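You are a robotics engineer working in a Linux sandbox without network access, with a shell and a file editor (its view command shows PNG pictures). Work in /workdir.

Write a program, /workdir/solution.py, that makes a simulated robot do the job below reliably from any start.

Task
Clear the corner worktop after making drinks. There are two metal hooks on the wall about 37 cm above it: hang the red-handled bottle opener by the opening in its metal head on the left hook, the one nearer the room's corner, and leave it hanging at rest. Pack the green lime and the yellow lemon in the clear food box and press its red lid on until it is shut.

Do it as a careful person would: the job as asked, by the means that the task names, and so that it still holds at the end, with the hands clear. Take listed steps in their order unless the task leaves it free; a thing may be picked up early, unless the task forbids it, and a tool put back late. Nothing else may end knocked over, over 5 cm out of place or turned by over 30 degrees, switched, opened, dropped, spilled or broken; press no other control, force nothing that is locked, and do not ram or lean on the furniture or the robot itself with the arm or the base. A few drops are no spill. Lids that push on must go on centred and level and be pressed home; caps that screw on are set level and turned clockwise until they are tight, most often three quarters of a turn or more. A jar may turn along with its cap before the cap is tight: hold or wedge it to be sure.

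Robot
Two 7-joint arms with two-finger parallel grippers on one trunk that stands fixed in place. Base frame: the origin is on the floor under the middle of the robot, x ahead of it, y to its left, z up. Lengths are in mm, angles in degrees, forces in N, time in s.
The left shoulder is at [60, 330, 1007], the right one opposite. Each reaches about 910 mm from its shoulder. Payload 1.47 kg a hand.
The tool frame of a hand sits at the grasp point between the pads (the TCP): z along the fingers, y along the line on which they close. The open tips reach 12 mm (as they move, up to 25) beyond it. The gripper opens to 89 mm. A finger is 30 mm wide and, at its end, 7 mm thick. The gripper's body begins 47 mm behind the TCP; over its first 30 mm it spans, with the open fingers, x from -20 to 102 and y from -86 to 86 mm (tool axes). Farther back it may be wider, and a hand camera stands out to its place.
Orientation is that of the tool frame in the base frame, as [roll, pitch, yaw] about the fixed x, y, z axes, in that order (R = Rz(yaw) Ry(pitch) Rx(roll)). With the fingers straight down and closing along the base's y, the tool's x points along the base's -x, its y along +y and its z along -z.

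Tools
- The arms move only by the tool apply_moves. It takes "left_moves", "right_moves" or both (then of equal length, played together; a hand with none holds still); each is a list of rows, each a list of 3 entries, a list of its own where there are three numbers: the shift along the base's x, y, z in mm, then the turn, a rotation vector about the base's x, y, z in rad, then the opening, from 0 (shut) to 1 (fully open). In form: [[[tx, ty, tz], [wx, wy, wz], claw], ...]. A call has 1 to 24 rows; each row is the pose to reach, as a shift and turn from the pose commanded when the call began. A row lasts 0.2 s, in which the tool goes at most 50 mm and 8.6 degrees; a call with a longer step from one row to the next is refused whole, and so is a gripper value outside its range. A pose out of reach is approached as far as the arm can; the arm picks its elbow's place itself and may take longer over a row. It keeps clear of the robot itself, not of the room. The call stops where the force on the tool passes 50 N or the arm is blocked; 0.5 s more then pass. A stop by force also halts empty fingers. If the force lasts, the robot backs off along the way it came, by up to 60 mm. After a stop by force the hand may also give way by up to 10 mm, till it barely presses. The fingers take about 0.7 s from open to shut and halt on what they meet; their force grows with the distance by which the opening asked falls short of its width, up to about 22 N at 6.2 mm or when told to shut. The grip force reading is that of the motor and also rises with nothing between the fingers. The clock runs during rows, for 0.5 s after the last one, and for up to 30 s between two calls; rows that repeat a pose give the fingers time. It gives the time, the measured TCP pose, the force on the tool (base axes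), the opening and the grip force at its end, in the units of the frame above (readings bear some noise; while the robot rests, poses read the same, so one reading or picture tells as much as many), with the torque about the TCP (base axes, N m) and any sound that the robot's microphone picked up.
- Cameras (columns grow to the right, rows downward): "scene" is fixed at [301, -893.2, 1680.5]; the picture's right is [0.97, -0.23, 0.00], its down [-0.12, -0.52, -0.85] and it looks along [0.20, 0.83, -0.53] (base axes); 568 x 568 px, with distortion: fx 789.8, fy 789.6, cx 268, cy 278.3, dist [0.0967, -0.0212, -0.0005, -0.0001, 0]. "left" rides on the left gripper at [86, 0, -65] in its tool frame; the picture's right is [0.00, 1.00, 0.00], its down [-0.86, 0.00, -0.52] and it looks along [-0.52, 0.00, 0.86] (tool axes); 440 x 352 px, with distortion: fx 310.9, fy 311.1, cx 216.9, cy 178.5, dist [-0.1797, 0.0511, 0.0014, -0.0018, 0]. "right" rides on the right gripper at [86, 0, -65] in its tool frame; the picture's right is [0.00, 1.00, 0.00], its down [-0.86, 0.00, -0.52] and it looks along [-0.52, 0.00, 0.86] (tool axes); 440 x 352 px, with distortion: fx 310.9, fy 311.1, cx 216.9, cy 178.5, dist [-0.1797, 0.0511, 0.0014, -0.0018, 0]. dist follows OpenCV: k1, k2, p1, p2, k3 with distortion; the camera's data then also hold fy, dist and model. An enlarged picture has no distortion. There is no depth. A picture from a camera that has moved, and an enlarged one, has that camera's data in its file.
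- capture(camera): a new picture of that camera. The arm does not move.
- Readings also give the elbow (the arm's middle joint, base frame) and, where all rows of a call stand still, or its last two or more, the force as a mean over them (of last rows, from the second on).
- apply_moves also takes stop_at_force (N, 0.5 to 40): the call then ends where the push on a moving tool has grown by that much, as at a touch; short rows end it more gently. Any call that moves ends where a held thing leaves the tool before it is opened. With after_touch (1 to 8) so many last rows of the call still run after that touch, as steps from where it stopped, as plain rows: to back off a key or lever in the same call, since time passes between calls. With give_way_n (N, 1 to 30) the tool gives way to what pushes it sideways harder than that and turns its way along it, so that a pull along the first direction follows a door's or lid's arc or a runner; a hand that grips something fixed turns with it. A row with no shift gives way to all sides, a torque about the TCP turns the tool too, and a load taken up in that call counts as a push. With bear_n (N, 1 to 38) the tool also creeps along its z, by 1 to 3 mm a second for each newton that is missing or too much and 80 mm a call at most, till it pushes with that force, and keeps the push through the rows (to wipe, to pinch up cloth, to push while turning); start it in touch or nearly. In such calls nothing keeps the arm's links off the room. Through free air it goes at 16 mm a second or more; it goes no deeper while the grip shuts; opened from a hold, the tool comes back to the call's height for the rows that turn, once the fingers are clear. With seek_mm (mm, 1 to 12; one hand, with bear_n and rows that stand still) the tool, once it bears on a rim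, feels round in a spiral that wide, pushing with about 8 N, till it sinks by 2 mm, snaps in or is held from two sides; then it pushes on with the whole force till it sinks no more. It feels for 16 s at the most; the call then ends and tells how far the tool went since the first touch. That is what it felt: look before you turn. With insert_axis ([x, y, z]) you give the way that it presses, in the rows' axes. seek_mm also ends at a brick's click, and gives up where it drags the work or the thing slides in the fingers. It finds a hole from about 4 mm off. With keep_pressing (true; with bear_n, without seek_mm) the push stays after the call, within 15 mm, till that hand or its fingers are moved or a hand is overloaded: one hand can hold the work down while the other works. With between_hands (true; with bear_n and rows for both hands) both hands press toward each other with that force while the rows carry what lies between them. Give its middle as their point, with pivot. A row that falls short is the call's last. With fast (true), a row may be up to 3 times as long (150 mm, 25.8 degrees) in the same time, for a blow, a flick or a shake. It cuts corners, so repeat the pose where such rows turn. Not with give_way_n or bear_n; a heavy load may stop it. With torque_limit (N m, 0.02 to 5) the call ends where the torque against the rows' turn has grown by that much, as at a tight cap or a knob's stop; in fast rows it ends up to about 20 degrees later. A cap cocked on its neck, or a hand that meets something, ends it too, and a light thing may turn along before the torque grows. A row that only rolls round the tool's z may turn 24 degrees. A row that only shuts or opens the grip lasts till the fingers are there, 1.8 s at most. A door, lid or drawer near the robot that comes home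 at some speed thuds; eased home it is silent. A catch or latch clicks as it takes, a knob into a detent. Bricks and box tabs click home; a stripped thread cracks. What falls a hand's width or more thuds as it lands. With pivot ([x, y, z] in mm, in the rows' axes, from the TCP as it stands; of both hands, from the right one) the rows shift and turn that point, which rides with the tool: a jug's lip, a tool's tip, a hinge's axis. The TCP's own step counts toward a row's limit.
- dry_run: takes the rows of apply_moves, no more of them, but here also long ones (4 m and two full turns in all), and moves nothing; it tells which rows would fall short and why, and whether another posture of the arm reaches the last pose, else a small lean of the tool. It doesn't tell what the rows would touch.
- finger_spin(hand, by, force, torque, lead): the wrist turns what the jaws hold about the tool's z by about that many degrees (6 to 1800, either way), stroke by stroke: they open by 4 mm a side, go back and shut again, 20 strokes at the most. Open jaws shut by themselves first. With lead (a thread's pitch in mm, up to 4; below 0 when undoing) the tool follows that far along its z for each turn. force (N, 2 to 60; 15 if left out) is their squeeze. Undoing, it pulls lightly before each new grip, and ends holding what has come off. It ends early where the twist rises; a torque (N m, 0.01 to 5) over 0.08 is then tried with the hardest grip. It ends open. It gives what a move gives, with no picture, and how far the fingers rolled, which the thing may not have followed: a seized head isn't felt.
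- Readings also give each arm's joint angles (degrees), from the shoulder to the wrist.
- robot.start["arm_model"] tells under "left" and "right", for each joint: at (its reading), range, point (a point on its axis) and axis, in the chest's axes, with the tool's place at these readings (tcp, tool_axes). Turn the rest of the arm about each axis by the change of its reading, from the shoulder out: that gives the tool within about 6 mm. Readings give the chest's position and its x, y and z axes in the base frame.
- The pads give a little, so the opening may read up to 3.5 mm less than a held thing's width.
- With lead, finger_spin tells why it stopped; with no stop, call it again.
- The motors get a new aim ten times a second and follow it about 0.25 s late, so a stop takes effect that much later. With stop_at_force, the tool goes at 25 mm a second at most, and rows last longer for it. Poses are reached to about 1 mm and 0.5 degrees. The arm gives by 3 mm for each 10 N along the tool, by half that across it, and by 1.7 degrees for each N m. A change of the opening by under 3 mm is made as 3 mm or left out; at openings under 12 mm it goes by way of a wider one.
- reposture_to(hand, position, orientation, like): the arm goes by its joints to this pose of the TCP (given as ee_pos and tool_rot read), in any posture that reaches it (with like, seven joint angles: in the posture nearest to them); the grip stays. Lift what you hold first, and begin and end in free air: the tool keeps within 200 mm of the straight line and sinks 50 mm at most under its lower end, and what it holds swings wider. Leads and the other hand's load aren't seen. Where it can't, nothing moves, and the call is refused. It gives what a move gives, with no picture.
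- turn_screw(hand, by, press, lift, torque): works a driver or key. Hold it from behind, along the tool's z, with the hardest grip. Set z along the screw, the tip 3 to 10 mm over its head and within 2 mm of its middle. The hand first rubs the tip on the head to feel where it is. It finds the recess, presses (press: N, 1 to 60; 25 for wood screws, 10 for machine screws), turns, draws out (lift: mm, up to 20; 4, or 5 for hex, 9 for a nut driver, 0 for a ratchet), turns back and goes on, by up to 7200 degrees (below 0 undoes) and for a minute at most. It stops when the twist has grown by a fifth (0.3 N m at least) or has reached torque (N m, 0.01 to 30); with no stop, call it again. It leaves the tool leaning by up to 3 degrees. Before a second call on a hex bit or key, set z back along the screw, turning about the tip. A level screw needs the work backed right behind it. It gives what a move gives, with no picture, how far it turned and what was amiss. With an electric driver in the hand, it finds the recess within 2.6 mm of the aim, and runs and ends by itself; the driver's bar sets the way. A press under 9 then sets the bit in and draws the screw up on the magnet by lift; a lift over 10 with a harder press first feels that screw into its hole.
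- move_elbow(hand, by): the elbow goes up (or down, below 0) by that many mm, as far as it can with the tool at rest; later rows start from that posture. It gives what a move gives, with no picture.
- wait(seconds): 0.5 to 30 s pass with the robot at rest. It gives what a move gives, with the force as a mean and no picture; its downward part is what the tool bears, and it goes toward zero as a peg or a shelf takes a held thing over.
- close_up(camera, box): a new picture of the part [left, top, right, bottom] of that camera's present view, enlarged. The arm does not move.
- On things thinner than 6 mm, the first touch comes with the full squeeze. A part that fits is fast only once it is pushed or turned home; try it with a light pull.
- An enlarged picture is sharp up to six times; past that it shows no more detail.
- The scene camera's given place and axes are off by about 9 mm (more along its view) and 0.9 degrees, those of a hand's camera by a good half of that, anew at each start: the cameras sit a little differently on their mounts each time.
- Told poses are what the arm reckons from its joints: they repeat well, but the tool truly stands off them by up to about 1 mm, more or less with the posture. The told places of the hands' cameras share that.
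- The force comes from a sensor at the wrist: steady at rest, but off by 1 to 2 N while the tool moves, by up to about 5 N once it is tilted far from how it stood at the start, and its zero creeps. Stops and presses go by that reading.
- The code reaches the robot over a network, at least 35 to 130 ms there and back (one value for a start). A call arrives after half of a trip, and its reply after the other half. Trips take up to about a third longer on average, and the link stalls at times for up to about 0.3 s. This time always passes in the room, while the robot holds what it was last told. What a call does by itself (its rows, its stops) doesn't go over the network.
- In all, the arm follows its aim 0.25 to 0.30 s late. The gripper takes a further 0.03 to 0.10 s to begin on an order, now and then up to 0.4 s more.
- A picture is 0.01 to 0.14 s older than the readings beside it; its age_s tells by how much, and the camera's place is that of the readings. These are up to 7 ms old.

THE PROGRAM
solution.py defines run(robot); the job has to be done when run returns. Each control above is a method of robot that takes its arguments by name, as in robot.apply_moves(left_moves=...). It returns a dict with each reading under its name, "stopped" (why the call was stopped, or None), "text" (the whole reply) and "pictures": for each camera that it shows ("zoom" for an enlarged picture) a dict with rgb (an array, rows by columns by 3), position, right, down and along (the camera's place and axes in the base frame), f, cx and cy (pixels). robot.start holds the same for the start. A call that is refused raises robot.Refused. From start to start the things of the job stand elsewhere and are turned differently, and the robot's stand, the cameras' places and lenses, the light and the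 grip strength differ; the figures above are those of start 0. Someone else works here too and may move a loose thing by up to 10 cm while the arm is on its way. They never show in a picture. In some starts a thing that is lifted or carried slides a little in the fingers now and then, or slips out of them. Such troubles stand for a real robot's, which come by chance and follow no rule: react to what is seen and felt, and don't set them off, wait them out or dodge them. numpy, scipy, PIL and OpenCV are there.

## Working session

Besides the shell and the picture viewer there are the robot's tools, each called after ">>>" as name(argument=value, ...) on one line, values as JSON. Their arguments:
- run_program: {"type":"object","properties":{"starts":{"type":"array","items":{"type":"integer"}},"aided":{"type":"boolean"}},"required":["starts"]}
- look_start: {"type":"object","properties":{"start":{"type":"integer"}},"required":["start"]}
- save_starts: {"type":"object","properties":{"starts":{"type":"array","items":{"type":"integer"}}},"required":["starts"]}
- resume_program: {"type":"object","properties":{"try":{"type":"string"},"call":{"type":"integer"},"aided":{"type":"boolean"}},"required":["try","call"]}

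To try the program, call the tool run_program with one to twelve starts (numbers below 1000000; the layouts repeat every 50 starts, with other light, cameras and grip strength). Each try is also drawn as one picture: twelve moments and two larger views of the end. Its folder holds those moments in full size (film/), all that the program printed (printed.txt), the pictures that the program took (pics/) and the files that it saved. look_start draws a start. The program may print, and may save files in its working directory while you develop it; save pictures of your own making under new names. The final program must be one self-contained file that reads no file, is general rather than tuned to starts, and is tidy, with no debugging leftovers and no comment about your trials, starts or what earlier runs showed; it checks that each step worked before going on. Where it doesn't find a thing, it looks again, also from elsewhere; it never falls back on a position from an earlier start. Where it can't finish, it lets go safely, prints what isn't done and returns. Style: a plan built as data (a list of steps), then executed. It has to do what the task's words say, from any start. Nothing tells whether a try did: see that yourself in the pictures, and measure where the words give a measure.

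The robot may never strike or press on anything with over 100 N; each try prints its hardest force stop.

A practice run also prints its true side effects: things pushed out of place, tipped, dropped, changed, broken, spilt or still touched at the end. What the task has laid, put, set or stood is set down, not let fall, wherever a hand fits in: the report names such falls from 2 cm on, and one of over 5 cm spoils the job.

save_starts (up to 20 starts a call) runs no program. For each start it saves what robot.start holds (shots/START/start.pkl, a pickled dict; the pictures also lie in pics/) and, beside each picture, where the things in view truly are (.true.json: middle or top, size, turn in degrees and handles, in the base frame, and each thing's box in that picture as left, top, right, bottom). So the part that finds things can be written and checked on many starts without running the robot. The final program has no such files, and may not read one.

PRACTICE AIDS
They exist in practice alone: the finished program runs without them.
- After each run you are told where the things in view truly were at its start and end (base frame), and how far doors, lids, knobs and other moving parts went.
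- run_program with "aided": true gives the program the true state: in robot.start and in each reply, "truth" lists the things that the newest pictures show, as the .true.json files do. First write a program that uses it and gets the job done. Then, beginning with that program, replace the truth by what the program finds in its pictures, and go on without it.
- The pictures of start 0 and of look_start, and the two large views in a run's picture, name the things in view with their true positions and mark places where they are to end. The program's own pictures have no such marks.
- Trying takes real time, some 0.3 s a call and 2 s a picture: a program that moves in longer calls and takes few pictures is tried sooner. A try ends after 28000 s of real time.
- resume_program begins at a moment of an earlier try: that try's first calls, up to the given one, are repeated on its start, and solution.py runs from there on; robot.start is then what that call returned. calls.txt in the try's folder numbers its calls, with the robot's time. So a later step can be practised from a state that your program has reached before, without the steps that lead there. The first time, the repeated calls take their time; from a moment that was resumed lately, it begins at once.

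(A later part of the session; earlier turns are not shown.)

```bash
cd /workdir; cat src/00_head.py src/10_arm.py src/20_room.py src/30_plan.py
```

```text
"""Hang the bottle opener on the left hook, pack the lime and the lemon, and shut the food box.

Lengths are in mm. Angles are in radians unless a name or a comment says degrees.
"""
from collections.abc import Callable
from dataclasses import dataclass, field
from functools import cache, partial
from itertools import product

import cv2
import numpy as np
from scipy import ndimage
from scipy.spatial.transform import Rotation

X, Y, Z = np.eye(3)
SIDES = ("left", "right")


class Setback(Exception):
    """A step did not work out and has to be begun again."""


# ---------------------------------------------------------------- geometry

def unit(v):
    v = np.asarray(v, float)
    return v / np.linalg.norm(v, axis=-1, keepdims=True)


def ramp(value, low, high):
    return np.clip((value - low) / (high - low), 0, 1)


def turn(vector):
    return Rotation.from_rotvec(vector).as_matrix()


def turn_vector(matrix):
    return Rotation.from_matrix(matrix).as_rotvec()


def about(axis, angles):
    """Rotation matrices about the y (1) or z (2) axis, one for each angle."""
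    i, j = (axis + 1) % 3, (axis + 2) % 3
    m = np.zeros(np.shape(angles) + (3, 3))
    m[..., axis, axis] = 1
    m[..., i, i] = m[..., j, j] = np.cos(angles)
    m[..., j, i] = np.sin(angles)
    m[..., i, j] = -m[..., j, i]
    return m


def heading(angle):
    return np.array([np.cos(angle), np.sin(angle), 0.0])


def wrap(angle, period=2 * np.pi):
    return (angle + period / 2) % period - period / 2


def axes(z, x):
    """A rotation matrix with this z axis and an x axis as near to x as can be."""
    z = unit(z)
    x = unit(x - z * np.dot(x, z))
    return np.column_stack([x, np.cross(z, x), z])


@dataclass
class Pose:
    p: np.ndarray
    R: np.ndarray = field(default_factory=lambda: np.eye(3))

    def __matmul__(self, other):
        return Pose(self.p + self.R @ other.p, self.R @ other.R)

    def inverse(self):
        return Pose(-self.R.T @ self.p, self.R.T)

    def outer(self, points):
        return np.asarray(points, float) @ self.R.T + self.p

    def inner(self, points):
        return (np.asarray(points, float) - self.p) @ self.R

    def shifted(self, shift):
        return Pose(self.p + shift, self.R)

    def backed(self, distance):
        return self.shifted(-distance * self.R[:, 2])

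    def toward(self, other, part):
        return Pose(self.p + part * (other.p - self.p), turn(part * turn_vector(other.R @ self.R.T)) @ self.R)

    def gap(self, other):
        """How far another pose is away, and by how much it is turned."""
        return np.linalg.norm(other.p - self.p), np.linalg.norm(turn_vector(other.R @ self.R.T))

    def steps(self, other, length, angle):
        """Poses along the straight way to another, at most that far apart."""
        count = int(np.max(np.divide(self.gap(other), (length, angle)))) + 1
        return [self.toward(other, k / count) for k in range(1, count + 1)]

    @property
    def yaw(self):
        return np.arctan2(self.R[1, 0], self.R[0, 0])


def level(p, yaw):
    return Pose(np.asarray(p, float), about(2, yaw))


def chain(a, b, radius, count):
    """A row of balls (x, y, z, radius) from a to b."""
    return np.column_stack([np.linspace(a, b, count), np.full(count, float(radius))])


def moved(pose, balls):
    return np.column_stack([pose.outer(balls[:, :3]), balls[:, 3]])


def ball_distance(balls, points):
    return (np.linalg.norm(points[..., None, :] - balls[:, :3], axis=-1) - balls[:, 3]).min(axis=-1)


def box_distance(points, low, high):
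    d = np.maximum(np.asarray(low) - points, points - np.asarray(high))
    return np.linalg.norm(np.maximum(d, 0), axis=-1) + np.minimum(d.max(axis=-1), 0)


# ---------------------------------------------------------------- the robot's body

# Balls that cover the links of the straight right arm, from its shoulder: (joint they ride on, balls).
LINK_BALLS = [
    (0, chain((0, 0, -200), (0, 0, 0), 54, 4)),
    (1, chain((0, 72, 0), (0, 72, 70), 48, 2)),
    (1, chain((0, 45, 115), (0, 0, 160), 50, 2)),
    (2, chain((10, 0, 215), (52, 0, 293), 52, 3)),
    (3, chain((52, -80, 293), (-20, -80, 390), 45, 4)),
    (3, chain((-25, -35, 400), (-25, 0, 410), 46, 2)),
    (3, chain((-25, 0, 450), (-25, 0, 490), 46, 2)),
    (4, chain((-25, -35, 530), (-25, -68, 575), 38, 2)),
    (4, chain((-25, -66, 610), (-25, -62, 638), 41, 2)),
    (5, chain((-25, 0, 635), (-101, 0, 625), 46, 3)),
    (5, chain((-101, 0, 665), (-101, 0, 735), 43, 3)),
]
# The gripper's body, the box on its back and the camera on its stalk, in the tool frame.
PALM_BALLS = np.vstack([
    chain((0, -30, -110), (0, 30, -110), 36, 3),
    chain((0, -36, -70), (0, 36, -70), 25, 4),
    chain((-50, 0, -125), (-50, 0, -95), 26, 2),
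    chain((50, 0, -125), (70, 0, -92), 12, 3),
    [(88, 0, -68, 24)],
])
FINGER_END = 7.0        # a finger's thickness at its tip,
FINGER_TAPER = 0.25     # and how it grows from there
FULL_OPENING = 88.8
FINGERS_DOWN = axes(-Z, X)
CAMERA_MOUNT = Pose(np.array([86.0, 0, -65]), axes([-0.518, 0, 0.855], Y))


def tip_reach(opening):
    """How far the finger tips stand beyond the tool's centre point at this opening."""
    return np.sqrt(53.9 ** 2 - (opening / 2 - 9.6) ** 2) - 29.26


def hand_balls(opening):
    """Balls along the edges of the fingers, on their knuckles and on the gripper's body."""
    balls = [PALM_BALLS]
    for s in (-1, 1):
        y, z = opening / 2, tip_reach(opening)
        backs = [(x, s * (y + FINGER_END + FINGER_TAPER * b - 2.5), z - b, 2.5)
                 for x in (-13, 13) for b in (2.5, 9, 16, 23, 30, 37, 44)]
        pads = [(x, s * (y + 2.5), z - b, 2.5) for x, b in ((-13, 2.5), (0, 2.5), (13, 2.5), (-13, 20), (13, 20))]
        balls += [backs, pads, [(0, s * (y + 16), z - 62, 16)]]
    return np.vstack(balls)


class Kinematics:
    """One arm: joints about z and y by turns, with offsets at the elbow and the wrist."""

    def __init__(self, start, side):
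        model = start["arm_model"][side]
        points, spins, tcp = np.array(model["point"]), unit(model["axis"]), np.array(model["tcp"])
        for i, angle in enumerate(np.radians(model["at"])):
            back = turn(-angle * spins[i])
            tcp = points[i] + back @ (tcp - points[i])
            points[i + 1:] = points[i] + (points[i + 1:] - points[i]) @ back.T
            spins[i + 1:] = spins[i + 1:] @ back.T
        self.signs = np.sign(spins.sum(axis=1))
        self.shoulder = points[0] + start["chest position"]
        self.points = (np.vstack([points, tcp]) - points[0]) * [1, 0, 1]
        self.tool_axes = np.diag([-1.0, -1, 1])
        self.low, self.high = np.radians(model["range"]).T
        mirror = [1, 1 if side == "right" else -1, 1, 1]
        self.ball_link = np.concatenate([[link] * len(balls) for link, balls in LINK_BALLS])
        self.balls = np.vstack([balls for _, balls in LINK_BALLS]) * mirror

    def frames(self, q):
        """For postures (n, 7): each link's turn (n, 7, 3, 3) and each joint's place with the tool's (n, 8, 3)."""
        turns, places = np.empty((len(q), 7, 3, 3)), np.empty((len(q), 8, 3))
        places[:, 0], R = self.shoulder, np.eye(3)
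        for i in range(7):
            R = turns[:, i] = R @ about(2 - i % 2, self.signs[i] * q[:, i])
            places[:, i + 1] = places[:, i] + R @ (self.points[i + 1] - self.points[i])
        return turns, places

    def pose(self, q):
        turns, places = self.frames(q[None])
        return Pose(places[0, 7], turns[0, 6] @ self.tool_axes)

    def body(self, q, tool_balls):
        """Centres (n, balls, 3) and radii of the links' balls followed by the tool's."""
        turns, places = self.frames(q)
        k = self.ball_link
        links = places[:, k] + np.einsum("nkij,kj->nki", turns[:, k], self.balls[:, :3] - self.points[k])
        tool = places[:, 7:] + (tool_balls[:, :3] @ self.tool_axes) @ turns[:, 6].transpose(0, 2, 1)
        return np.concatenate([links, tool], axis=1), np.concatenate([self.balls[:, 3], tool_balls[:, 3]])

    def jacobian(self, q):
        """The Jacobian with lengths in units of 300 mm, and the tool's places and axes."""
        turns, places = self.frames(q)
        spins = np.stack([turns[:, i, :, 2 - i % 2] * self.signs[i] for i in range(7)], axis=1)
        sweep = np.cross(spins, places[:, 7:] - places[:, :7]) / 300
        return np.concatenate([sweep, spins], axis=2).transpose(0, 2, 1), places[:, 7], turns[:, 6] @ self.tool_axes

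    def agility(self, q):
        """How far postures are from a singular one."""
        return np.linalg.svd(self.jacobian(q)[0], compute_uv=False)[:, -1]

    def swivel(self, q):
        """How far the elbow is turned from upright, about the line from the shoulder to the wrist."""
        places = self.frames(q)[1] - self.shoulder
        line = unit(places[:, 4])
        across = np.cross(line, Z)
        return np.arctan2((places[:, 3] * across).sum(axis=1), (places[:, 3] * np.cross(across, line)).sum(axis=1))

    def slack(self, q):
        return np.minimum(q - self.low, self.high - q).min(axis=-1)

    def track(self, q, goal):
        """The nearest postures that reach the goal, and which of them do."""
        for _ in range(4):
            J, p, R = self.jacobian(q)
            error = np.hstack([(goal.p - p) / 300, turn_vector(goal.R @ R.transpose(0, 2, 1))])
            Jt = J.transpose(0, 2, 1)
            q = q + (Jt @ np.linalg.solve(J @ Jt + 1e-4 * np.eye(6), error[..., None]))[..., 0]
        return q, np.linalg.norm(error, axis=1) < 0.005

    def postures(self, goal):
        """Postures that reach the goal, found in closed form for a sweep of the last joint."""
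        upper, fore = self.points[3], self.points[4] - self.points[3]
        t7 = np.radians(np.arange(-168, 169, 3.0))
        R6 = goal.R @ self.tool_axes @ about(2, -t7)
        wrist = goal.p - self.shoulder - R6 @ (self.points[7] - self.points[5])
        span = ((wrist ** 2).sum(axis=1) - upper @ upper - fore @ fore) / (2 * np.sqrt(upper @ upper * (fore @ fore)))
        t4 = np.arctan2(upper[0], upper[2]) - np.arctan2(fore[0], fore[2]) + np.arccos(np.clip(span, -1, 1))
        w4, w6 = about(1, -t4) @ upper + fore, np.einsum("nji,nj->ni", R6, wrist)
        lean = w4[:, 2] / np.hypot(w6[:, 0], w6[:, 2])
        ok = (np.abs(span) < 1) & (np.abs(lean) < 1)
        t4, t7, R6, wrist, w4, w6, lean = (a[ok] for a in (t4, t7, R6, wrist, w4, w6, lean))
        found = []
        for elbow in (-1, 1):
            t6 = elbow * np.arccos(lean) - np.arctan2(w6[:, 0], w6[:, 2])
            R5 = R6 @ about(1, -t6)
            w5 = np.einsum("nji,nj->ni", R5, wrist)
            t5 = np.arctan2(0, w4[:, 0]) - np.arctan2(w5[:, 1], w5[:, 0])
            R3 = R5 @ about(2, -t5) @ about(1, -t4)
            for s in (-1, 1):
                t1, t3 = np.arctan2(s * R3[:, 1, 2], s * R3[:, 0, 2]), np.arctan2(s * R3[:, 2, 1], -s * R3[:, 2, 0])
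                found.append(np.column_stack([t1, s * np.arccos(np.clip(R3[:, 2, 2], -1, 1)), t3, t4, t5, t6, t7]))
        q = wrap(np.vstack(found) * self.signs)
        return q[self.slack(q) > np.radians(6)]


# ---------------------------------------------------------------- the kitchen

# The room's frame has its origin on the worktop in the corner, x into the back wall, y into the side wall.
WORKTOP_HEIGHT = 800.0
WORKTOP_DEPTH = 538.0
UPSTAND_HEIGHT = 40.0
BACK_WALL = -5.0
FAR = 3000.0
FURNITURE = [
    ((-WORKTOP_DEPTH, -FAR, -FAR), (FAR, FAR, 0)),          # worktop
    ((BACK_WALL, -FAR, -FAR), (FAR, FAR, FAR)),             # back wall
    ((-560, 0, -FAR), (FAR, FAR, FAR)),                     # side wall
    ((-16, -FAR, 0), (FAR, FAR, UPSTAND_HEIGHT)),           # upstands
    ((-WORKTOP_DEPTH, -16, 0), (FAR, FAR, UPSTAND_HEIGHT)),
    ((-645, -8, -FAR), (-545, FAR, FAR)),                  # door frame
    ((-FAR, 70, -FAR), (-600, FAR, FAR)),                   # sliding door
    ((-500, -20, 385), (-365, FAR, 490)),                   # light switch
    ((-14, -625, 70), (FAR, -440, 165)),                    # sockets
    ((-375, -FAR, 748), (FAR, FAR, FAR)),                   # wall cupboards
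    ((-440, -FAR, 0), (FAR, -770, 70)),                     # hob
    ((-41, -700, 368), (FAR, -100, 420)),                   # the strip of wall with the hooks
]
CLUTTER_HEIGHT = 70.0
CLUTTER = ((-WORKTOP_DEPTH - 30, -FAR, 0), (FAR, FAR, CLUTTER_HEIGHT))  # where loose things may stand unseen
HOOD_SIDE = -672.0
HOOD_FACE = (np.array([-60.0, 0, 250]), unit([-0.86, 0, -0.51]))
ROBOT_STAND = [((-250, -480, 0), (215, 480, 745)), ((-260, -130, 0), (40, 130, 2000)), ((-160, -130, 1520), (0, 130, 2000))]


def furniture_distance(points):
    """Distance from points in the room's frame to the nearest fixed thing."""
    hood = np.maximum.reduce([points[..., 1] - HOOD_SIDE, (points - HOOD_FACE[0]) @ HOOD_FACE[1],
                              HOOD_FACE[0][2] - points[..., 2], -375 - points[..., 0]])
    return np.minimum.reduce([hood] + [box_distance(points, *box) for box in FURNITURE])


# ---------------------------------------------------------------- motion planning

LINK_MARGIN = 8.0
GOOD_POSTURE = 0.5      # the cost of a posture so good that no better one is looked for


class Space:
    """The free space of one arm, with a given opening and load, while the other arm rests."""

    def __init__(self, arm, opening, load):
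        self.kin, self.shunned, self.room = arm.kin, arm.shunned, arm.cell.room
        self.other_arm = arm.other.balls(arm.other.rest)
        self.tall = [(thing, pose) for thing, pose in arm.cell.poses.items()
                     if pose.outer(thing.parts[0].cloud)[:, 2].max() > WORKTOP_HEIGHT + CLUTTER_HEIGHT + 5]
        self.tool = np.vstack([hand_balls(opening), load])
        self.loaded = len(load) > 0
        links = arm.kin.ball_link
        self.margin = np.concatenate([np.where(links > 0, LINK_MARGIN, -50), np.zeros(len(self.tool))])
        rank = np.concatenate([links, np.full(len(self.tool), 7)])
        bulky = np.concatenate([arm.kin.balls, self.tool])[:, 3] > 8
        self.pairs = np.nonzero((rank[:, None] - rank[None] >= 3) & bulky[:, None])
        self.moving = (rank >= 2) & bulky

    def obstacle_distance(self, points):
        local = self.room.inner(points)
        return np.minimum.reduce([furniture_distance(local), box_distance(local, *CLUTTER)]
                                 + [thing.distance(pose.inner(points)) for thing, pose in self.tall])

    def tool_clearance(self, poses):
        points = np.array([pose.outer(self.tool[:, :3]) for pose in poses])
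        return (self.obstacle_distance(points) - self.tool[:, 3]).min()

    def clearances(self, q):
        """For postures (n, 7): the room left round the links, and round the tool."""
        centres, radii = self.kin.body(q, self.tool)
        d = self.obstacle_distance(centres) - radii - self.margin
        c, r = centres[:, self.moving], radii[self.moving]
        stand = np.minimum.reduce([box_distance(c, *box) for box in ROBOT_STAND]) - r
        o = self.other_arm[:, :3]
        square = (c ** 2).sum(axis=2)[..., None] + (o ** 2).sum(axis=1) - 2 * c @ o.T
        other = (np.sqrt(np.maximum(square, 0)) - self.other_arm[:, 3]).min(axis=2) - r - 20
        i, j = self.pairs
        own = np.linalg.norm(centres[:, i] - centres[:, j], axis=2) - radii[i] - radii[j]
        n = len(self.kin.balls)
        body = np.minimum.reduce([d[:, :n].min(axis=1), stand.min(axis=1), other.min(axis=1), own.min(axis=1) - 8])
        if self.loaded:
            d[:, -1] = np.minimum(d[:, -1], self.room.inner(centres[:, -1])[:, 0] + WORKTOP_DEPTH - 30)
        for posture in self.shunned:
            body = np.minimum(body, 300 * (np.linalg.norm(q - posture, axis=1) - 0.2))
        return body, d[:, n:].min(axis=1)

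    def clearance(self, q):
        return np.minimum(*self.clearances(q))

    def follow(self, q, poses, near):
        """Carry postures straight through the poses: where they end, and what each way costs."""
        room, agility = self.clearances(q)[0], self.kin.agility(q)
        for a, b in zip(poses, poses[1:]):
            for pose in a.steps(b, 30, 0.15):
                q, reached = self.kin.track(q, pose)
                usable = reached & (self.kin.slack(q) > np.radians(5))
                room = np.minimum(room, np.where(usable, self.clearances(q)[0], -FAR))
                agility = np.minimum(agility, self.kin.agility(q))
                if room.max() < 0:
                    return q, np.full(len(q), np.inf)
        return q, np.where((room > 0) & (agility > 0.035), self.posture_cost(q, room, agility, near), np.inf)

    def straight_cost(self, q, poses):
        """What it costs to go from a posture through the poses in straight lines."""
        start = self.kin.pose(q)
        ends = min(self.tool_clearance([start]), self.tool_clearance(poses[:1]))
        if self.tool_clearance(start.steps(poses[0], 20, 0.1)) < min(ends - 3, 10):
            return np.inf
        return self.follow(q[None], [start] + poses, q)[1][0]

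    def best_posture(self, poses, near):
        """The best posture at the first pose from which the others follow in straight lines: (cost, posture)."""
        q = self.kin.postures(poses[-1])
        if not len(q) or self.tool_clearance(poses[:1]) < 3:
            return np.inf, None
        room = self.clearances(q)[0]
        cost = np.where(room > 0, self.posture_cost(q, room, self.kin.agility(q), near), np.inf)
        q, cost = self.follow(q[np.argsort(cost)[:16]], poses[::-1], near)
        return cost.min(), q[cost.argmin()]

    def best_way(self, ways, near, limit=np.inf):
        """Of ways given as (cost, poses), the one that suits the arm best: (cost, poses, first posture)."""
        best = (limit, None, None)
        for cost, poses in sorted(ways, key=lambda way: way[0]):
            if cost + GOOD_POSTURE >= best[0]:
                break
            more, q = self.best_posture(poses, near)
            if cost + more < best[0]:
                best = (cost + more, poses, q)
        return best

    def posture_cost(self, q, room, agility, near):
        return (3 * np.maximum(1 - room / 45, 0) ** 2 + 3 * np.maximum(1 - agility / 0.2, 0) ** 2
                + np.maximum(1 - self.kin.slack(q) / 0.45, 0) ** 2
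                + 0.08 * np.abs(q - near) @ [1, 1, 1, 1, 1, 1, 0.5] + 0.5 * self.kin.swivel(q) ** 2
                + np.maximum(np.abs(q[:, [0, 2, 4, 5]]) - [1.6, 1.4, 1.5, 2.1], 0).sum(axis=1))

    def route(self, start, goal, rng):
        """A list of postures from start to goal with free straight joint moves between them, or None."""
        ends = np.array([start, goal])
        end_room = self.clearance(ends)
        for margin, tries in ((30, 150), (15, 400), (5, 800)):
            def free(a, b):
                q = np.linspace(a, b, int(np.abs(b - a).max() / 0.035) + 2)
                away = np.linalg.norm(q[:, None] - ends, axis=2)
                need = np.minimum(margin, (end_room - 1.5 + 25 * away).min(axis=1))
                return all((self.clearance(q[part]) >= need[part]).all() for part in (np.s_[::-5], np.s_[:]))

            path = [start, goal] if free(start, goal) else self.grow_trees(start, goal, free, tries, rng)
            if path:
                return self.straighten(path, free, rng)
        return None

    def grow_trees(self, start, goal, free, tries, rng):
        trees = [[[start]], [[goal]]]

        def reach(tree, target, limit):
            branch = min(tree, key=lambda nodes: np.linalg.norm(nodes[-1] - target))
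            gap = target - branch[-1]
            node = branch[-1] + gap * min(1, limit / max(np.linalg.norm(gap), 1e-9))
            if free(branch[-1], node):
                tree.append(branch + [node])
                return tree[-1]

        for k in range(tries):
            sample = start + rng.random() * (goal - start) + rng.normal(size=7) * rng.uniform(0.1, 0.9)
            grown = reach(trees[k % 2], np.clip(sample, self.kin.low + 0.1, self.kin.high - 0.1), 0.6)
            joined = grown and reach(trees[1 - k % 2], grown[-1], np.inf)
            if joined:
                path = grown + joined[-2::-1]
                return path[::-1] if k % 2 else path
            if grown:
                reach(trees[1 - k % 2], grown[-1], 0.6)
        return None

    @staticmethod
    def straighten(path, free, rng):
        for _ in range(30 if len(path) > 2 else 0):
            i, j = np.sort(rng.choice(len(path) - 1, 2, replace=False))
            a, b = (path[k] + rng.random() * (path[k + 1] - path[k]) for k in (i, j))
            if free(a, b):
                path = path[:i + 1] + [a, b] + path[j + 1:]
        lean = [path[0]]
        while len(path) > 1:
            j = next(j for j in range(len(path) - 1, 0, -1) if j == 1 or free(path[0], path[j]))
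            path = path[j:]
            lean.append(path[0])
        return lean
```

```bash
cd /workdir; cat src/40_drive.py src/50_vision.py src/55_shapes.py
```

```text
# ---------------------------------------------------------------- moving the arms

HOP = np.radians([14, 14, 14, 14, 14, 14, 22])
NO_LOAD = np.zeros((0, 4))
DETOUR = 1.5            # what a way by the joints costs more than a straight one


class Arm:
    """One arm with its hand: readings, planned joint moves and straight tool moves."""

    def __init__(self, cell, side):
        self.cell, self.side = cell, side
        self.kin = Kinematics(cell.robot.start, side)
        self.mount = CAMERA_MOUNT
        self.rest = self.q
        self.shunned = []           # postures that the arm would not take
        self.aim = self.width       # the opening last asked for
        self.held = None            # the thing in the hand,
        self.in_hand = None         # and its pose in the tool frame

    def read(self, name):
        return np.array(self.cell.readings[f"{self.side}_{name}"], float)

    @property
    def pose(self):
        return Pose(self.read("ee_pos"), Rotation.from_euler("xyz", self.read("tool_rot"), degrees=True).as_matrix())

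    @property
    def q(self):
        return np.radians(self.read("joint angles"))

    @property
    def width(self):
        return float(self.read("width"))

    @property
    def resting(self):
        return np.abs(self.q - self.rest).max() < 0.2

    @property
    def other(self):
        return self.cell.arms[SIDES[self.side == "left"]]

    def balls(self, q):
        centres, radii = self.kin.body(q[None], hand_balls(self.width))
        return np.column_stack([centres[0], radii])

    def space(self):
        return Space(self, self.width, moved(self.in_hand, self.held.balls) if self.held else NO_LOAD)

    def call(self, name, **arguments):
        """Call the robot and see that the load is still there. Gives the reason if the call was stopped."""
        stopped = self.cell.call(name, **arguments)["stopped"]
        if self.held and (self.width < self.held.width / 2 or "left the tool" in (stopped or "")):
            thing, self.held = self.held, None
            self.cell.lose(thing, self.pose @ self.in_hand)
            raise Setback(f"the {thing.name} slipped out of the hand")
        return stopped

    def rows(self, poses, **options):
        claw, here = float(np.clip(self.aim / FULL_OPENING, 0, 1)), self.pose
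        moves = [[(pose.p - here.p).round(2).tolist(), turn_vector(pose.R @ here.R.T).round(5).tolist(), claw]
                 for pose in poses]
        return self.call("apply_moves", **{f"{self.side}_moves": moves}, **options)

    def grip(self, opening):
        self.aim = opening
        self.rows([self.pose] * 3)

    def glide(self, goal, step=20.0, force=None):
        """Go straight to the goal, by that many mm a row. With a force, a touch ends it; tells if one did."""
        options = {"stop_at_force": force} if force else {}
        while True:
            poses = self.pose.steps(goal, step, 0.08)
            stopped = self.rows(poses[:24], **options)
            if stopped and "as was asked" not in stopped:
                raise Setback(f"the {self.side} hand was stopped: {stopped}")
            if not stopped and np.any(np.greater(self.pose.gap(poses[:24][-1]), (6, 0.1))):
                raise Setback(f"the {self.side} hand does not reach that far")
            if stopped or len(poses) <= 24:
                return bool(stopped)

    def feel(self, goal, force, step=3.0):
        """Go slowly toward the goal till a touch lasts. Tells how many mm were left to go."""
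        for _ in range(5):
            before = self.pose
            if not self.glide(goal, step, force) or before.gap(self.pose)[0] < 1:
                break
        return self.pose.gap(goal)[0]

    def retreat(self, poses):
        """Back out through the poses, with or without the load."""
        try:
            for pose in poses:
                self.glide(pose, 10)
        except Setback:
            self.glide(poses[-1], 10)
            raise

    def hop(self, q):
        """Move the joints to a posture nearby. Tells whether the arm took that posture."""
        goal = self.kin.pose(q)
        yaw = goal.yaw
        rest = about(2, -yaw) @ goal.R
        angles = np.degrees([np.arctan2(-rest[1, 2], rest[1, 1]), np.arctan2(-rest[2, 0], rest[0, 0]), yaw])
        try:
            stopped = self.call("reposture_to", hand=self.side, position=goal.p.tolist(),
                                orientation=angles.tolist(), like=np.degrees(q).tolist())
        except self.cell.robot.Refused:
            return False
        if stopped:
            raise Setback(f"the {self.side} arm was stopped on its way: {stopped}")
        return np.linalg.norm(self.balls(self.q)[9:, :3] - self.balls(q)[9:, :3], axis=1).max() < 35

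    def travel(self, goal):
        """Go to a posture by a planned way through free air. Tells whether the arm got there."""
        for _ in range(4):
            path = self.space().route(self.q, goal, self.cell.rng)
            if path is None:
                return False
            stops = []
            for a, b in zip(path, path[1:]):
                stops += list(np.linspace(a, b, int((np.abs(b - a) / HOP).max()) + 2)[1:])
            missed = next((q for q in stops if not self.hop(q)), None)
            if missed is None:
                return True
            if np.linalg.norm(missed - self.q) > 0.25:
                self.shunned.append(missed)
            if np.linalg.norm(missed - goal) < 0.25:
                return False
        return False

    def withdraw(self):
        if not self.resting and not self.travel(self.rest):
            raise Setback(f"the {self.side} arm finds no way back to its rest")

    def move(self, ways):
        """Go to the start of the best of some ways, given as (cost, poses), straight if that is free.

        Gives that way's poses, which the arm can then follow in straight lines.
        """
        self.other.withdraw()
        for _ in range(4):
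            space = self.space()
            cheap = sorted(ways, key=lambda way: way[0])[:8]
            cost, poses = min(((cost + space.straight_cost(self.q, poses), poses) for cost, poses in cheap),
                              key=lambda way: way[0], default=(np.inf, None))
            _, round_about, posture = space.best_way(ways, self.q, cost - DETOUR)
            if round_about:
                if self.travel(posture):
                    return round_about
            elif cost < np.inf:
                for pose in self.pose.steps(poses[0], 150, 0.7):
                    if space.straight_cost(self.q, poses) == np.inf:
                        break
                    self.glide(pose)
                else:
                    return poses
        raise Setback(f"the {self.side} arm finds no free way")


# ---------------------------------------------------------------- pictures and outline fitting

FAINT_EDGE = 8.0
MOUNT_SPREAD = np.array([4, 4, 7, 0.006, 0.006, 0.006])


class Picture:
    """A picture of a hand's camera, with the pose and the opening of the hand that took it."""

    def __init__(self, data, arm):
        self.arm, self.tool, self.opening = arm, arm.pose, arm.read("width")
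        self.rgb = cv2.GaussianBlur(np.float32(data["rgb"]), (0, 0), 0.7)
        self.focal = np.array([data["f"], data.get("fy", data["f"])])
        self.middle = np.array([data["cx"], data["cy"]])
        self.dist = np.array(data.get("dist", np.zeros(5)), float)
        self.hidden = np.zeros(self.rgb.shape[:2], np.uint8)
        self.hide(finger_parts(self.opening) + knuckle_parts(self.opening), self.tool)

    @property
    def camera(self):
        return self.tool @ self.arm.mount

    def hide(self, parts, pose, margin=4):
        """Mark the place of something that stands in front."""
        for part in parts:
            uv = np.int32(np.clip(self.pixels(self.outline(pose.outer(part.cloud))[0]), -FAR, FAR))
            if len(uv) > 2:
                cv2.fillPoly(self.hidden, [uv], 1)
                cv2.polylines(self.hidden, [uv], True, 1, 2 * margin + 1)

    def pixels(self, points, camera=None):
        local = (camera or self.camera).inner(points)
        flat = local[..., :2] / np.maximum(local[..., 2:], 1e-3)
        r2 = np.minimum((flat ** 2).sum(axis=-1, keepdims=True), 2)
        k1, k2, p1, p2, k3 = self.dist
        skew = 2 * np.clip(flat, -2, 2) @ [[p2], [p1]]
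        return self.middle + self.focal * (flat * (1 + r2 * (k1 + r2 * (k2 + r2 * k3)) + skew) + r2 * [p2, p1])

    def scale(self, point):
        """Pixels for each mm at a point."""
        return self.focal[0] / max(np.linalg.norm(point - self.camera.p), 60)

    def shows(self, uv, border=2, hidden_too=False):
        high = np.array(self.hidden.shape[::-1]) - 1
        inside = ((uv >= border) & (uv <= high - border)).all(axis=-1)
        u, v = np.moveaxis(np.clip(uv, 0, high).astype(int), -1, 0)
        return inside & (hidden_too | (self.hidden[v, u] == 0))

    def colours(self, uv):
        uv = np.float32(np.clip(uv, -FAR, FAR))
        return cv2.remap(self.rgb, uv, None, cv2.INTER_LINEAR, borderMode=cv2.BORDER_REPLICATE)

    def outline(self, cloud, spacing=4.0):
        """Points along the outline of a convex cloud, and the outline's direction at each."""
        local = self.camera.inner(cloud)
        ahead = local[:, 2] > 20 + 0.3 * np.linalg.norm(local[:, :2], axis=1)
        if ahead.sum() < 3:
            return np.zeros((2, 0, 3))
        cloud, depth = cloud[ahead], local[ahead, 2]
        flat = self.focal * local[ahead, :2] / depth[:, None]
        a = cv2.convexHull(np.float32(flat), returnPoints=False).ravel()
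        b = np.roll(a, -1)
        way = np.append(0, np.cumsum(np.linalg.norm(flat[b] - flat[a], axis=1)))
        count = min(int(way[-1] / spacing) + 8, 600)
        place = np.interp(np.arange(count) * way[-1] / count, way, np.arange(len(way)))
        k = place.astype(int)
        near, far = (1 - place + k) / depth[a[k]], (place - k) / depth[b[k]]
        side = cloud[b[k]] - cloud[a[k]]
        return cloud[a[k]] + side * (far / (near + far))[:, None], unit(side)

    def edges(self, points, directions, part, reach, hidden_too):
        """Look across an outline for the place where the part's colour ends.

        Gives the points that are in view, their outward normals, the edges found and how far each is trusted.
        """
        uv = self.pixels(points)
        seen = self.shows(uv, 3, hidden_too)
        points, uv = points[seen], uv[seen]
        if not len(uv):
            return points, uv, uv, np.zeros(0)
        normals = unit(self.pixels(points + 0.1 * directions[seen]) - uv)[:, ::-1] * [1, -1]
        steps = np.arange(-np.ceil(reach) - 3, np.ceil(reach) + 3.1, 0.5)
        probes = uv[:, None] + steps[:, None] * normals[:, None]
        colours = self.colours(probes)
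        profile, tint = colours @ part.look.mix, part.look.tint(colours)
        fall = (profile[:, 3:-7] + profile[:, 4:-6] - profile[:, 6:-4] - profile[:, 7:-3]) / 2
        steps = steps[6:-6]
        trust = (fall[:, 1:-1] >= fall[:, :-2]) & (fall[:, 1:-1] > fall[:, 2:]) & self.shows(probes[:, 6:-6], 1, hidden_too)
        trust = trust * ramp(np.maximum(tint[:, :-12], tint[:, 3:-9]) - tint[:, 12:], 0.05, 0.25)
        k = (trust * np.sqrt(np.maximum(fall[:, 1:-1], 0)) / (1 + (steps / reach) ** 2)).argmax(axis=1)
        rows = np.arange(len(k))
        before, strength, after = fall[rows, k], fall[rows, k + 1], fall[rows, k + 2]
        shift = steps[k] + 0.25 * np.clip((after - before) / np.maximum(2 * strength - before - after, 1e-6), -1, 1)
        usual = max(np.percentile(strength, 70), FAINT_EDGE)
        return points, normals, uv + shift[:, None] * normals, trust[rows, k] * ramp(strength / usual, 0.15, 0.45)


@dataclass
class Look:
    """A colour: a linear mix of red, green and blue to place its edges, and a tint that is high only inside it."""
    mix: np.ndarray
    tint: Callable


@dataclass
class Part:
    """A convex piece of a thing."""
    cloud: np.ndarray
    look: Look


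class Edges:
    """The edges that a picture shows along the outline of a shape at a given pose."""

    def __init__(self, picture, parts, pose, reach, hidden_too=False):
        self.picture, found, self.length = picture, [], 0
        outlines = [picture.outline(pose.outer(part.cloud)) for part in parts]
        contours = [np.float32(picture.pixels(points)) for points, _ in outlines]
        for part, (points, directions), own in zip(parts, outlines, contours):
            free = np.ones(len(points), bool)
            for contour in contours:
                if contour is not own and len(contour):
                    free &= np.array([cv2.pointPolygonTest(contour, uv, True) < -0.5 for uv in own.tolist()], bool)
            self.length += free.sum()
            found.append(picture.edges(points[free], directions[free], part, reach, hidden_too))
        points, self.normals, self.edges, self.weights = (np.concatenate(column) for column in zip(*found))
        self.points = pose.inner(points)

    def keep(self, which):
        self.points, self.normals, self.edges, self.weights = (
            column[which] for column in (self.points, self.normals, self.edges, self.weights))

    def misses(self, pose, camera=None):
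        return ((self.picture.pixels(pose.outer(self.points), camera) - self.edges) * self.normals).sum(axis=1)


def nudged(pose, change):
    """The pose after a shift and a turn vector, both in its own axes."""
    return pose @ Pose(change[:3], turn(change[3:]))


def settle(misses, weights, change, spread, scale):
    """Improve the change of some parameters, each with its expected spread, till the misses are least."""
    steps = np.diag(np.asarray(spread, float))[np.nonzero(spread)]
    for _ in range(2):
        r = misses(change)
        J = np.column_stack([(misses(change + 1e-3 * step) - r) / 1e-3 for step in steps])
        so_far, move = steps @ change / (steps ** 2).sum(axis=1), np.zeros(len(steps))
        for _ in range(4):
            JW = J.T * weights / (1 + ((r + J @ move) / scale) ** 2) ** 2
            move = -np.linalg.solve(JW @ J + np.eye(len(steps)), JW @ r + so_far)
        change = change + move @ steps
    return change


def support(misses, weights, tolerance):
    return float(np.mean(weights / (1 + (misses / tolerance) ** 4)))


@dataclass
class Fit:
    pose: Pose
    support: float = 0.0    # the share of the outline in view that lies on an edge
    seen: float = 0.0       # the share of the outline that is in view

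    @property
    def merit(self):
        return self.support * min(self.seen / 0.6, 1) ** 0.5


def fit(pictures, parts, guess, spread, reach=12.0, roughness=0.5):
    """Move a shape from a guessed pose, off by up to reach mm, till its outline lies on the edges shown."""
    change = np.zeros(6)
    scales = np.array([picture.scale(guess.p) for picture in pictures])
    for within in np.geomspace(reach, 1.5 * roughness, 5):
        reaches = np.clip(within * scales, 2, 50)
        edges = [Edges(picture, parts, nudged(guess, change), r) for picture, r in zip(pictures, reaches)]
        weights, counts = np.concatenate([e.weights for e in edges]), [len(e.weights) for e in edges]
        if weights.sum() < 5:
            return Fit(guess)

        def misses(c):
            pose = nudged(guess, c)
            return np.concatenate([e.misses(pose) for e in edges])

        tolerance = np.repeat(1 + roughness * scales, counts)
        change = settle(misses, weights / tolerance ** 2, change, spread, 0.7 * np.repeat(reaches, counts))
    return Fit(nudged(guess, change), support(misses(change), weights, tolerance),
               max(len(e.weights) / max(e.length, 1) for e in edges))


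# ---------------------------------------------------------------- colours and shapes

def channels(rgb):
    return np.moveaxis(rgb, -1, 0)


def redness(rgb):
    r, g, b = channels(rgb)
    return ramp((r - np.maximum(g, b) - 0.7 * np.abs(g - b)) / (r + 15), 0.08, 0.25)


def glare(rgb):
    return ramp(rgb[..., 1], 235, 250)


def yellowness(rgb):
    r, g, b = channels(rgb)
    return np.maximum(ramp((g - b) / (r + 15), 0.12, 0.3) * ramp(r / (g + 1), 0.9, 0.98), glare(rgb))


def greenness(rgb):
    r, g, b = channels(rgb)
    return np.maximum(ramp((g - b) / (g + 15), 0.15, 0.35) * ramp(r / (g + 1), 1.02, 0.94), glare(rgb))


def paleness(rgb):
    return 0.8 * np.log(np.maximum(2 * rgb.min(axis=-1) - rgb.max(axis=-1), 0) + 25)


def darkness(rgb):
    return -1.5 * np.log(rgb[..., 2] + 15)


GREY = np.ones(3) / 3
RED = Look(np.array([1, -0.5, -0.5]), redness)
YELLOW = Look(np.array([0.6, 0.4, -0.6]), yellowness)
GREEN = Look(np.array([0.2, 0.8, -1]), greenness)
PALE = Look(GREY, paleness)
DARK = Look(-GREY, darkness)


def slab(*sections):
    """Points round rectangles with round corners, each given as (z, half length, half width, radius)."""
    arc = np.linspace(0, np.pi / 2, 7)
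    return np.array([(i * (a - r + r * np.cos(t)), j * (b - r + r * np.sin(t)), z)
                     for z, a, b, r in sections for i in (-1, 1) for j in (-1, 1) for t in arc])


def lathe(*sections):
    """Points round circles about the x axis, each given as (x, radius)."""
    return np.array([(x, r * np.cos(t), r * np.sin(t)) for x, r in sections for t in np.arange(24) * np.pi / 12])


def finger_parts(opening):
    """The pad, the plate and the rib of each finger, in the tool frame."""
    layers = ((0, 1.2, 15.1, -0.3, 4.3), (1.2, 6, 16.75, 0, 3.85), (6, 12.8, 9, 9.65, 3.1))
    places = [Pose(np.array([0, s * opening / 2, tip_reach(opening) - 20]), np.array([X, s * Z, Y])) for s in (-1, 1)]
    return [Part(place.outer(slab((inner, half, 20, radius), (outer, half, 20, radius)) - back * Y), DARK)
            for place in places for inner, outer, half, back, radius in layers]


def knuckle_parts(opening):
    block = slab((-30, 14, 14, 3), (0, 14, 6, 3))
    return [Part(block + [0, s * (opening / 2 + 11), tip_reach(opening) - 32], DARK) for s in (-1, 1)]


def spindle(*sections):
    """Balls along the x axis, each given as (x, radius)."""
    return np.array([(x, 0, 0, radius) for x, radius in sections], float)


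def tub_distance(points):
    """Distance to the walls and the floor of the food box, from inside or outside."""
    x, y, z = np.moveaxis(np.abs(points), -1, 0)
    corner = np.stack([x - 55, y - 19.2], axis=-1)
    outward = np.linalg.norm(np.maximum(corner, 0), axis=-1) + np.minimum(corner.max(axis=-1), 0)
    height = points[..., 2]
    inner = np.interp(height, (-27, 30), (16.5, 20.2))
    wall = np.maximum(inner - outward, outward - inner - 5)
    return np.where(height > 30, np.hypot(np.maximum(wall, 0), z - 30), wall)


@dataclass(eq=False)
class Thing:
    """Something to be found: its shape about its middle, with x along its length."""
    name: str
    parts: list
    half: tuple             # half its length, width and height
    roughness: float        # how far its outline may differ from the model's
    rim_height: float = 0   # where, above its middle, its outline is widest
    width: float = 0        # how wide it is where it is gripped
    two_ended: bool = False  # whether its ends differ
    balls: np.ndarray = None
    solid: Callable = None  # the distance to it, where the balls are too coarse

    def distance(self, points):
        return self.solid(points) if self.solid else ball_distance(self.balls, points)


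OPENER = Thing("bottle opener", [
    Part(lathe((-69.5, 5.7), (-61, 10.1), (-41, 11.5), (-10, 9.8), (18, 7.9)), RED),
    Part(np.vstack([slab((-1.5, 17.5, 19.7, 11), (1.5, 17.5, 19.7, 11)) + 52 * X, lathe((28, 4))]), PALE),
], (70, 20, 11.5), 0.8, width=21.5, two_ended=True,
    balls=np.vstack([chain((-59, 0, 0), (13, 0, 0), 11, 7), chain((42, -10, 0), (60, -10, 0), 10, 2),
                     chain((42, 10, 0), (60, 10, 0), 10, 2)]))
LIME = Thing("lime", [
    Part(lathe(*((s * x, r) for s in (-1, 1) for x, r in (
        (29.7, 3), (28.2, 7.5), (26, 11.2), (21, 16.4), (17, 19.1), (13, 21), (8.5, 22.5), (3, 23.3)))), GREEN),
], (30, 24, 23), 1.5, width=46, balls=spindle((-12, 17.5), (-6, 22), (0, 23.5), (6, 22), (12, 17.5)))
LEMON = Thing("lemon", [
    Part(lathe((-44, 2), (-37, 11.5), (-30, 19), (-25, 22.4), (-20, 25), (-14, 26.9), (-8, 28), (0, 28.6), (8, 28.2),
               (16, 26.9), (21, 25.3), (26, 23), (30, 20.2), (33, 17), (36.5, 12), (39.5, 5)), YELLOW),
], (42, 29, 28), 1.9, width=55.5, two_ended=True,
    balls=spindle((-35, 7), (-20, 18), (-10, 25.5), (0, 28.5), (8, 27.5), (16, 23.5)))
BOX = Thing("food box", [
    Part(slab((26.1, 80.35, 44.75, 25.5), (30.1, 80.35, 44.75, 25.5)), PALE),
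    Part(slab((-28.8, 71, 34.3, 18.5), (26.1, 76, 40.5, 21)), PALE),
], (81, 45, 30), 0.5, 28, balls=chain((-40, 0, 0), (40, 0, 0), 45, 3), solid=tub_distance)
LID = Thing("lid", [
    Part(slab((-8.9, 83.9, 48.4, 29.3), (6.2, 83.9, 48.4, 29.3), (8, 82.7, 47.2, 28.1), (8.8, 79.8, 44.3, 25.2)), RED),
    *(Part(slab((-18.1, 1.2, 24.6, 0.5), (2.5, 1.2, 24.6, 0.5)) + x * X, RED) for x in (-83.2, 83.2)),
], (85, 49, 13), 0.7, width=12,
    balls=np.vstack([chain((-68, y, 0), (68, y, 0), 10, 5) for y in (-39, 39)]
                    + [chain((x, -20, -8), (x, 20, -8), 10, 2) for x in (-76, 76)]),
    solid=partial(box_distance, low=(-84, -48.5, -9), high=(84, 48.5, 9)))
PLATE = Thing("hook", [Part(slab((0, 43.45, 25.8, 0.1), (0.6, 43.45, 25.8, 0.1)), DARK)], (43, 26, 0), 0.4)
THINGS = (BOX, LID, OPENER, LIME, LEMON)
FRUIT = (LIME, LEMON)
```

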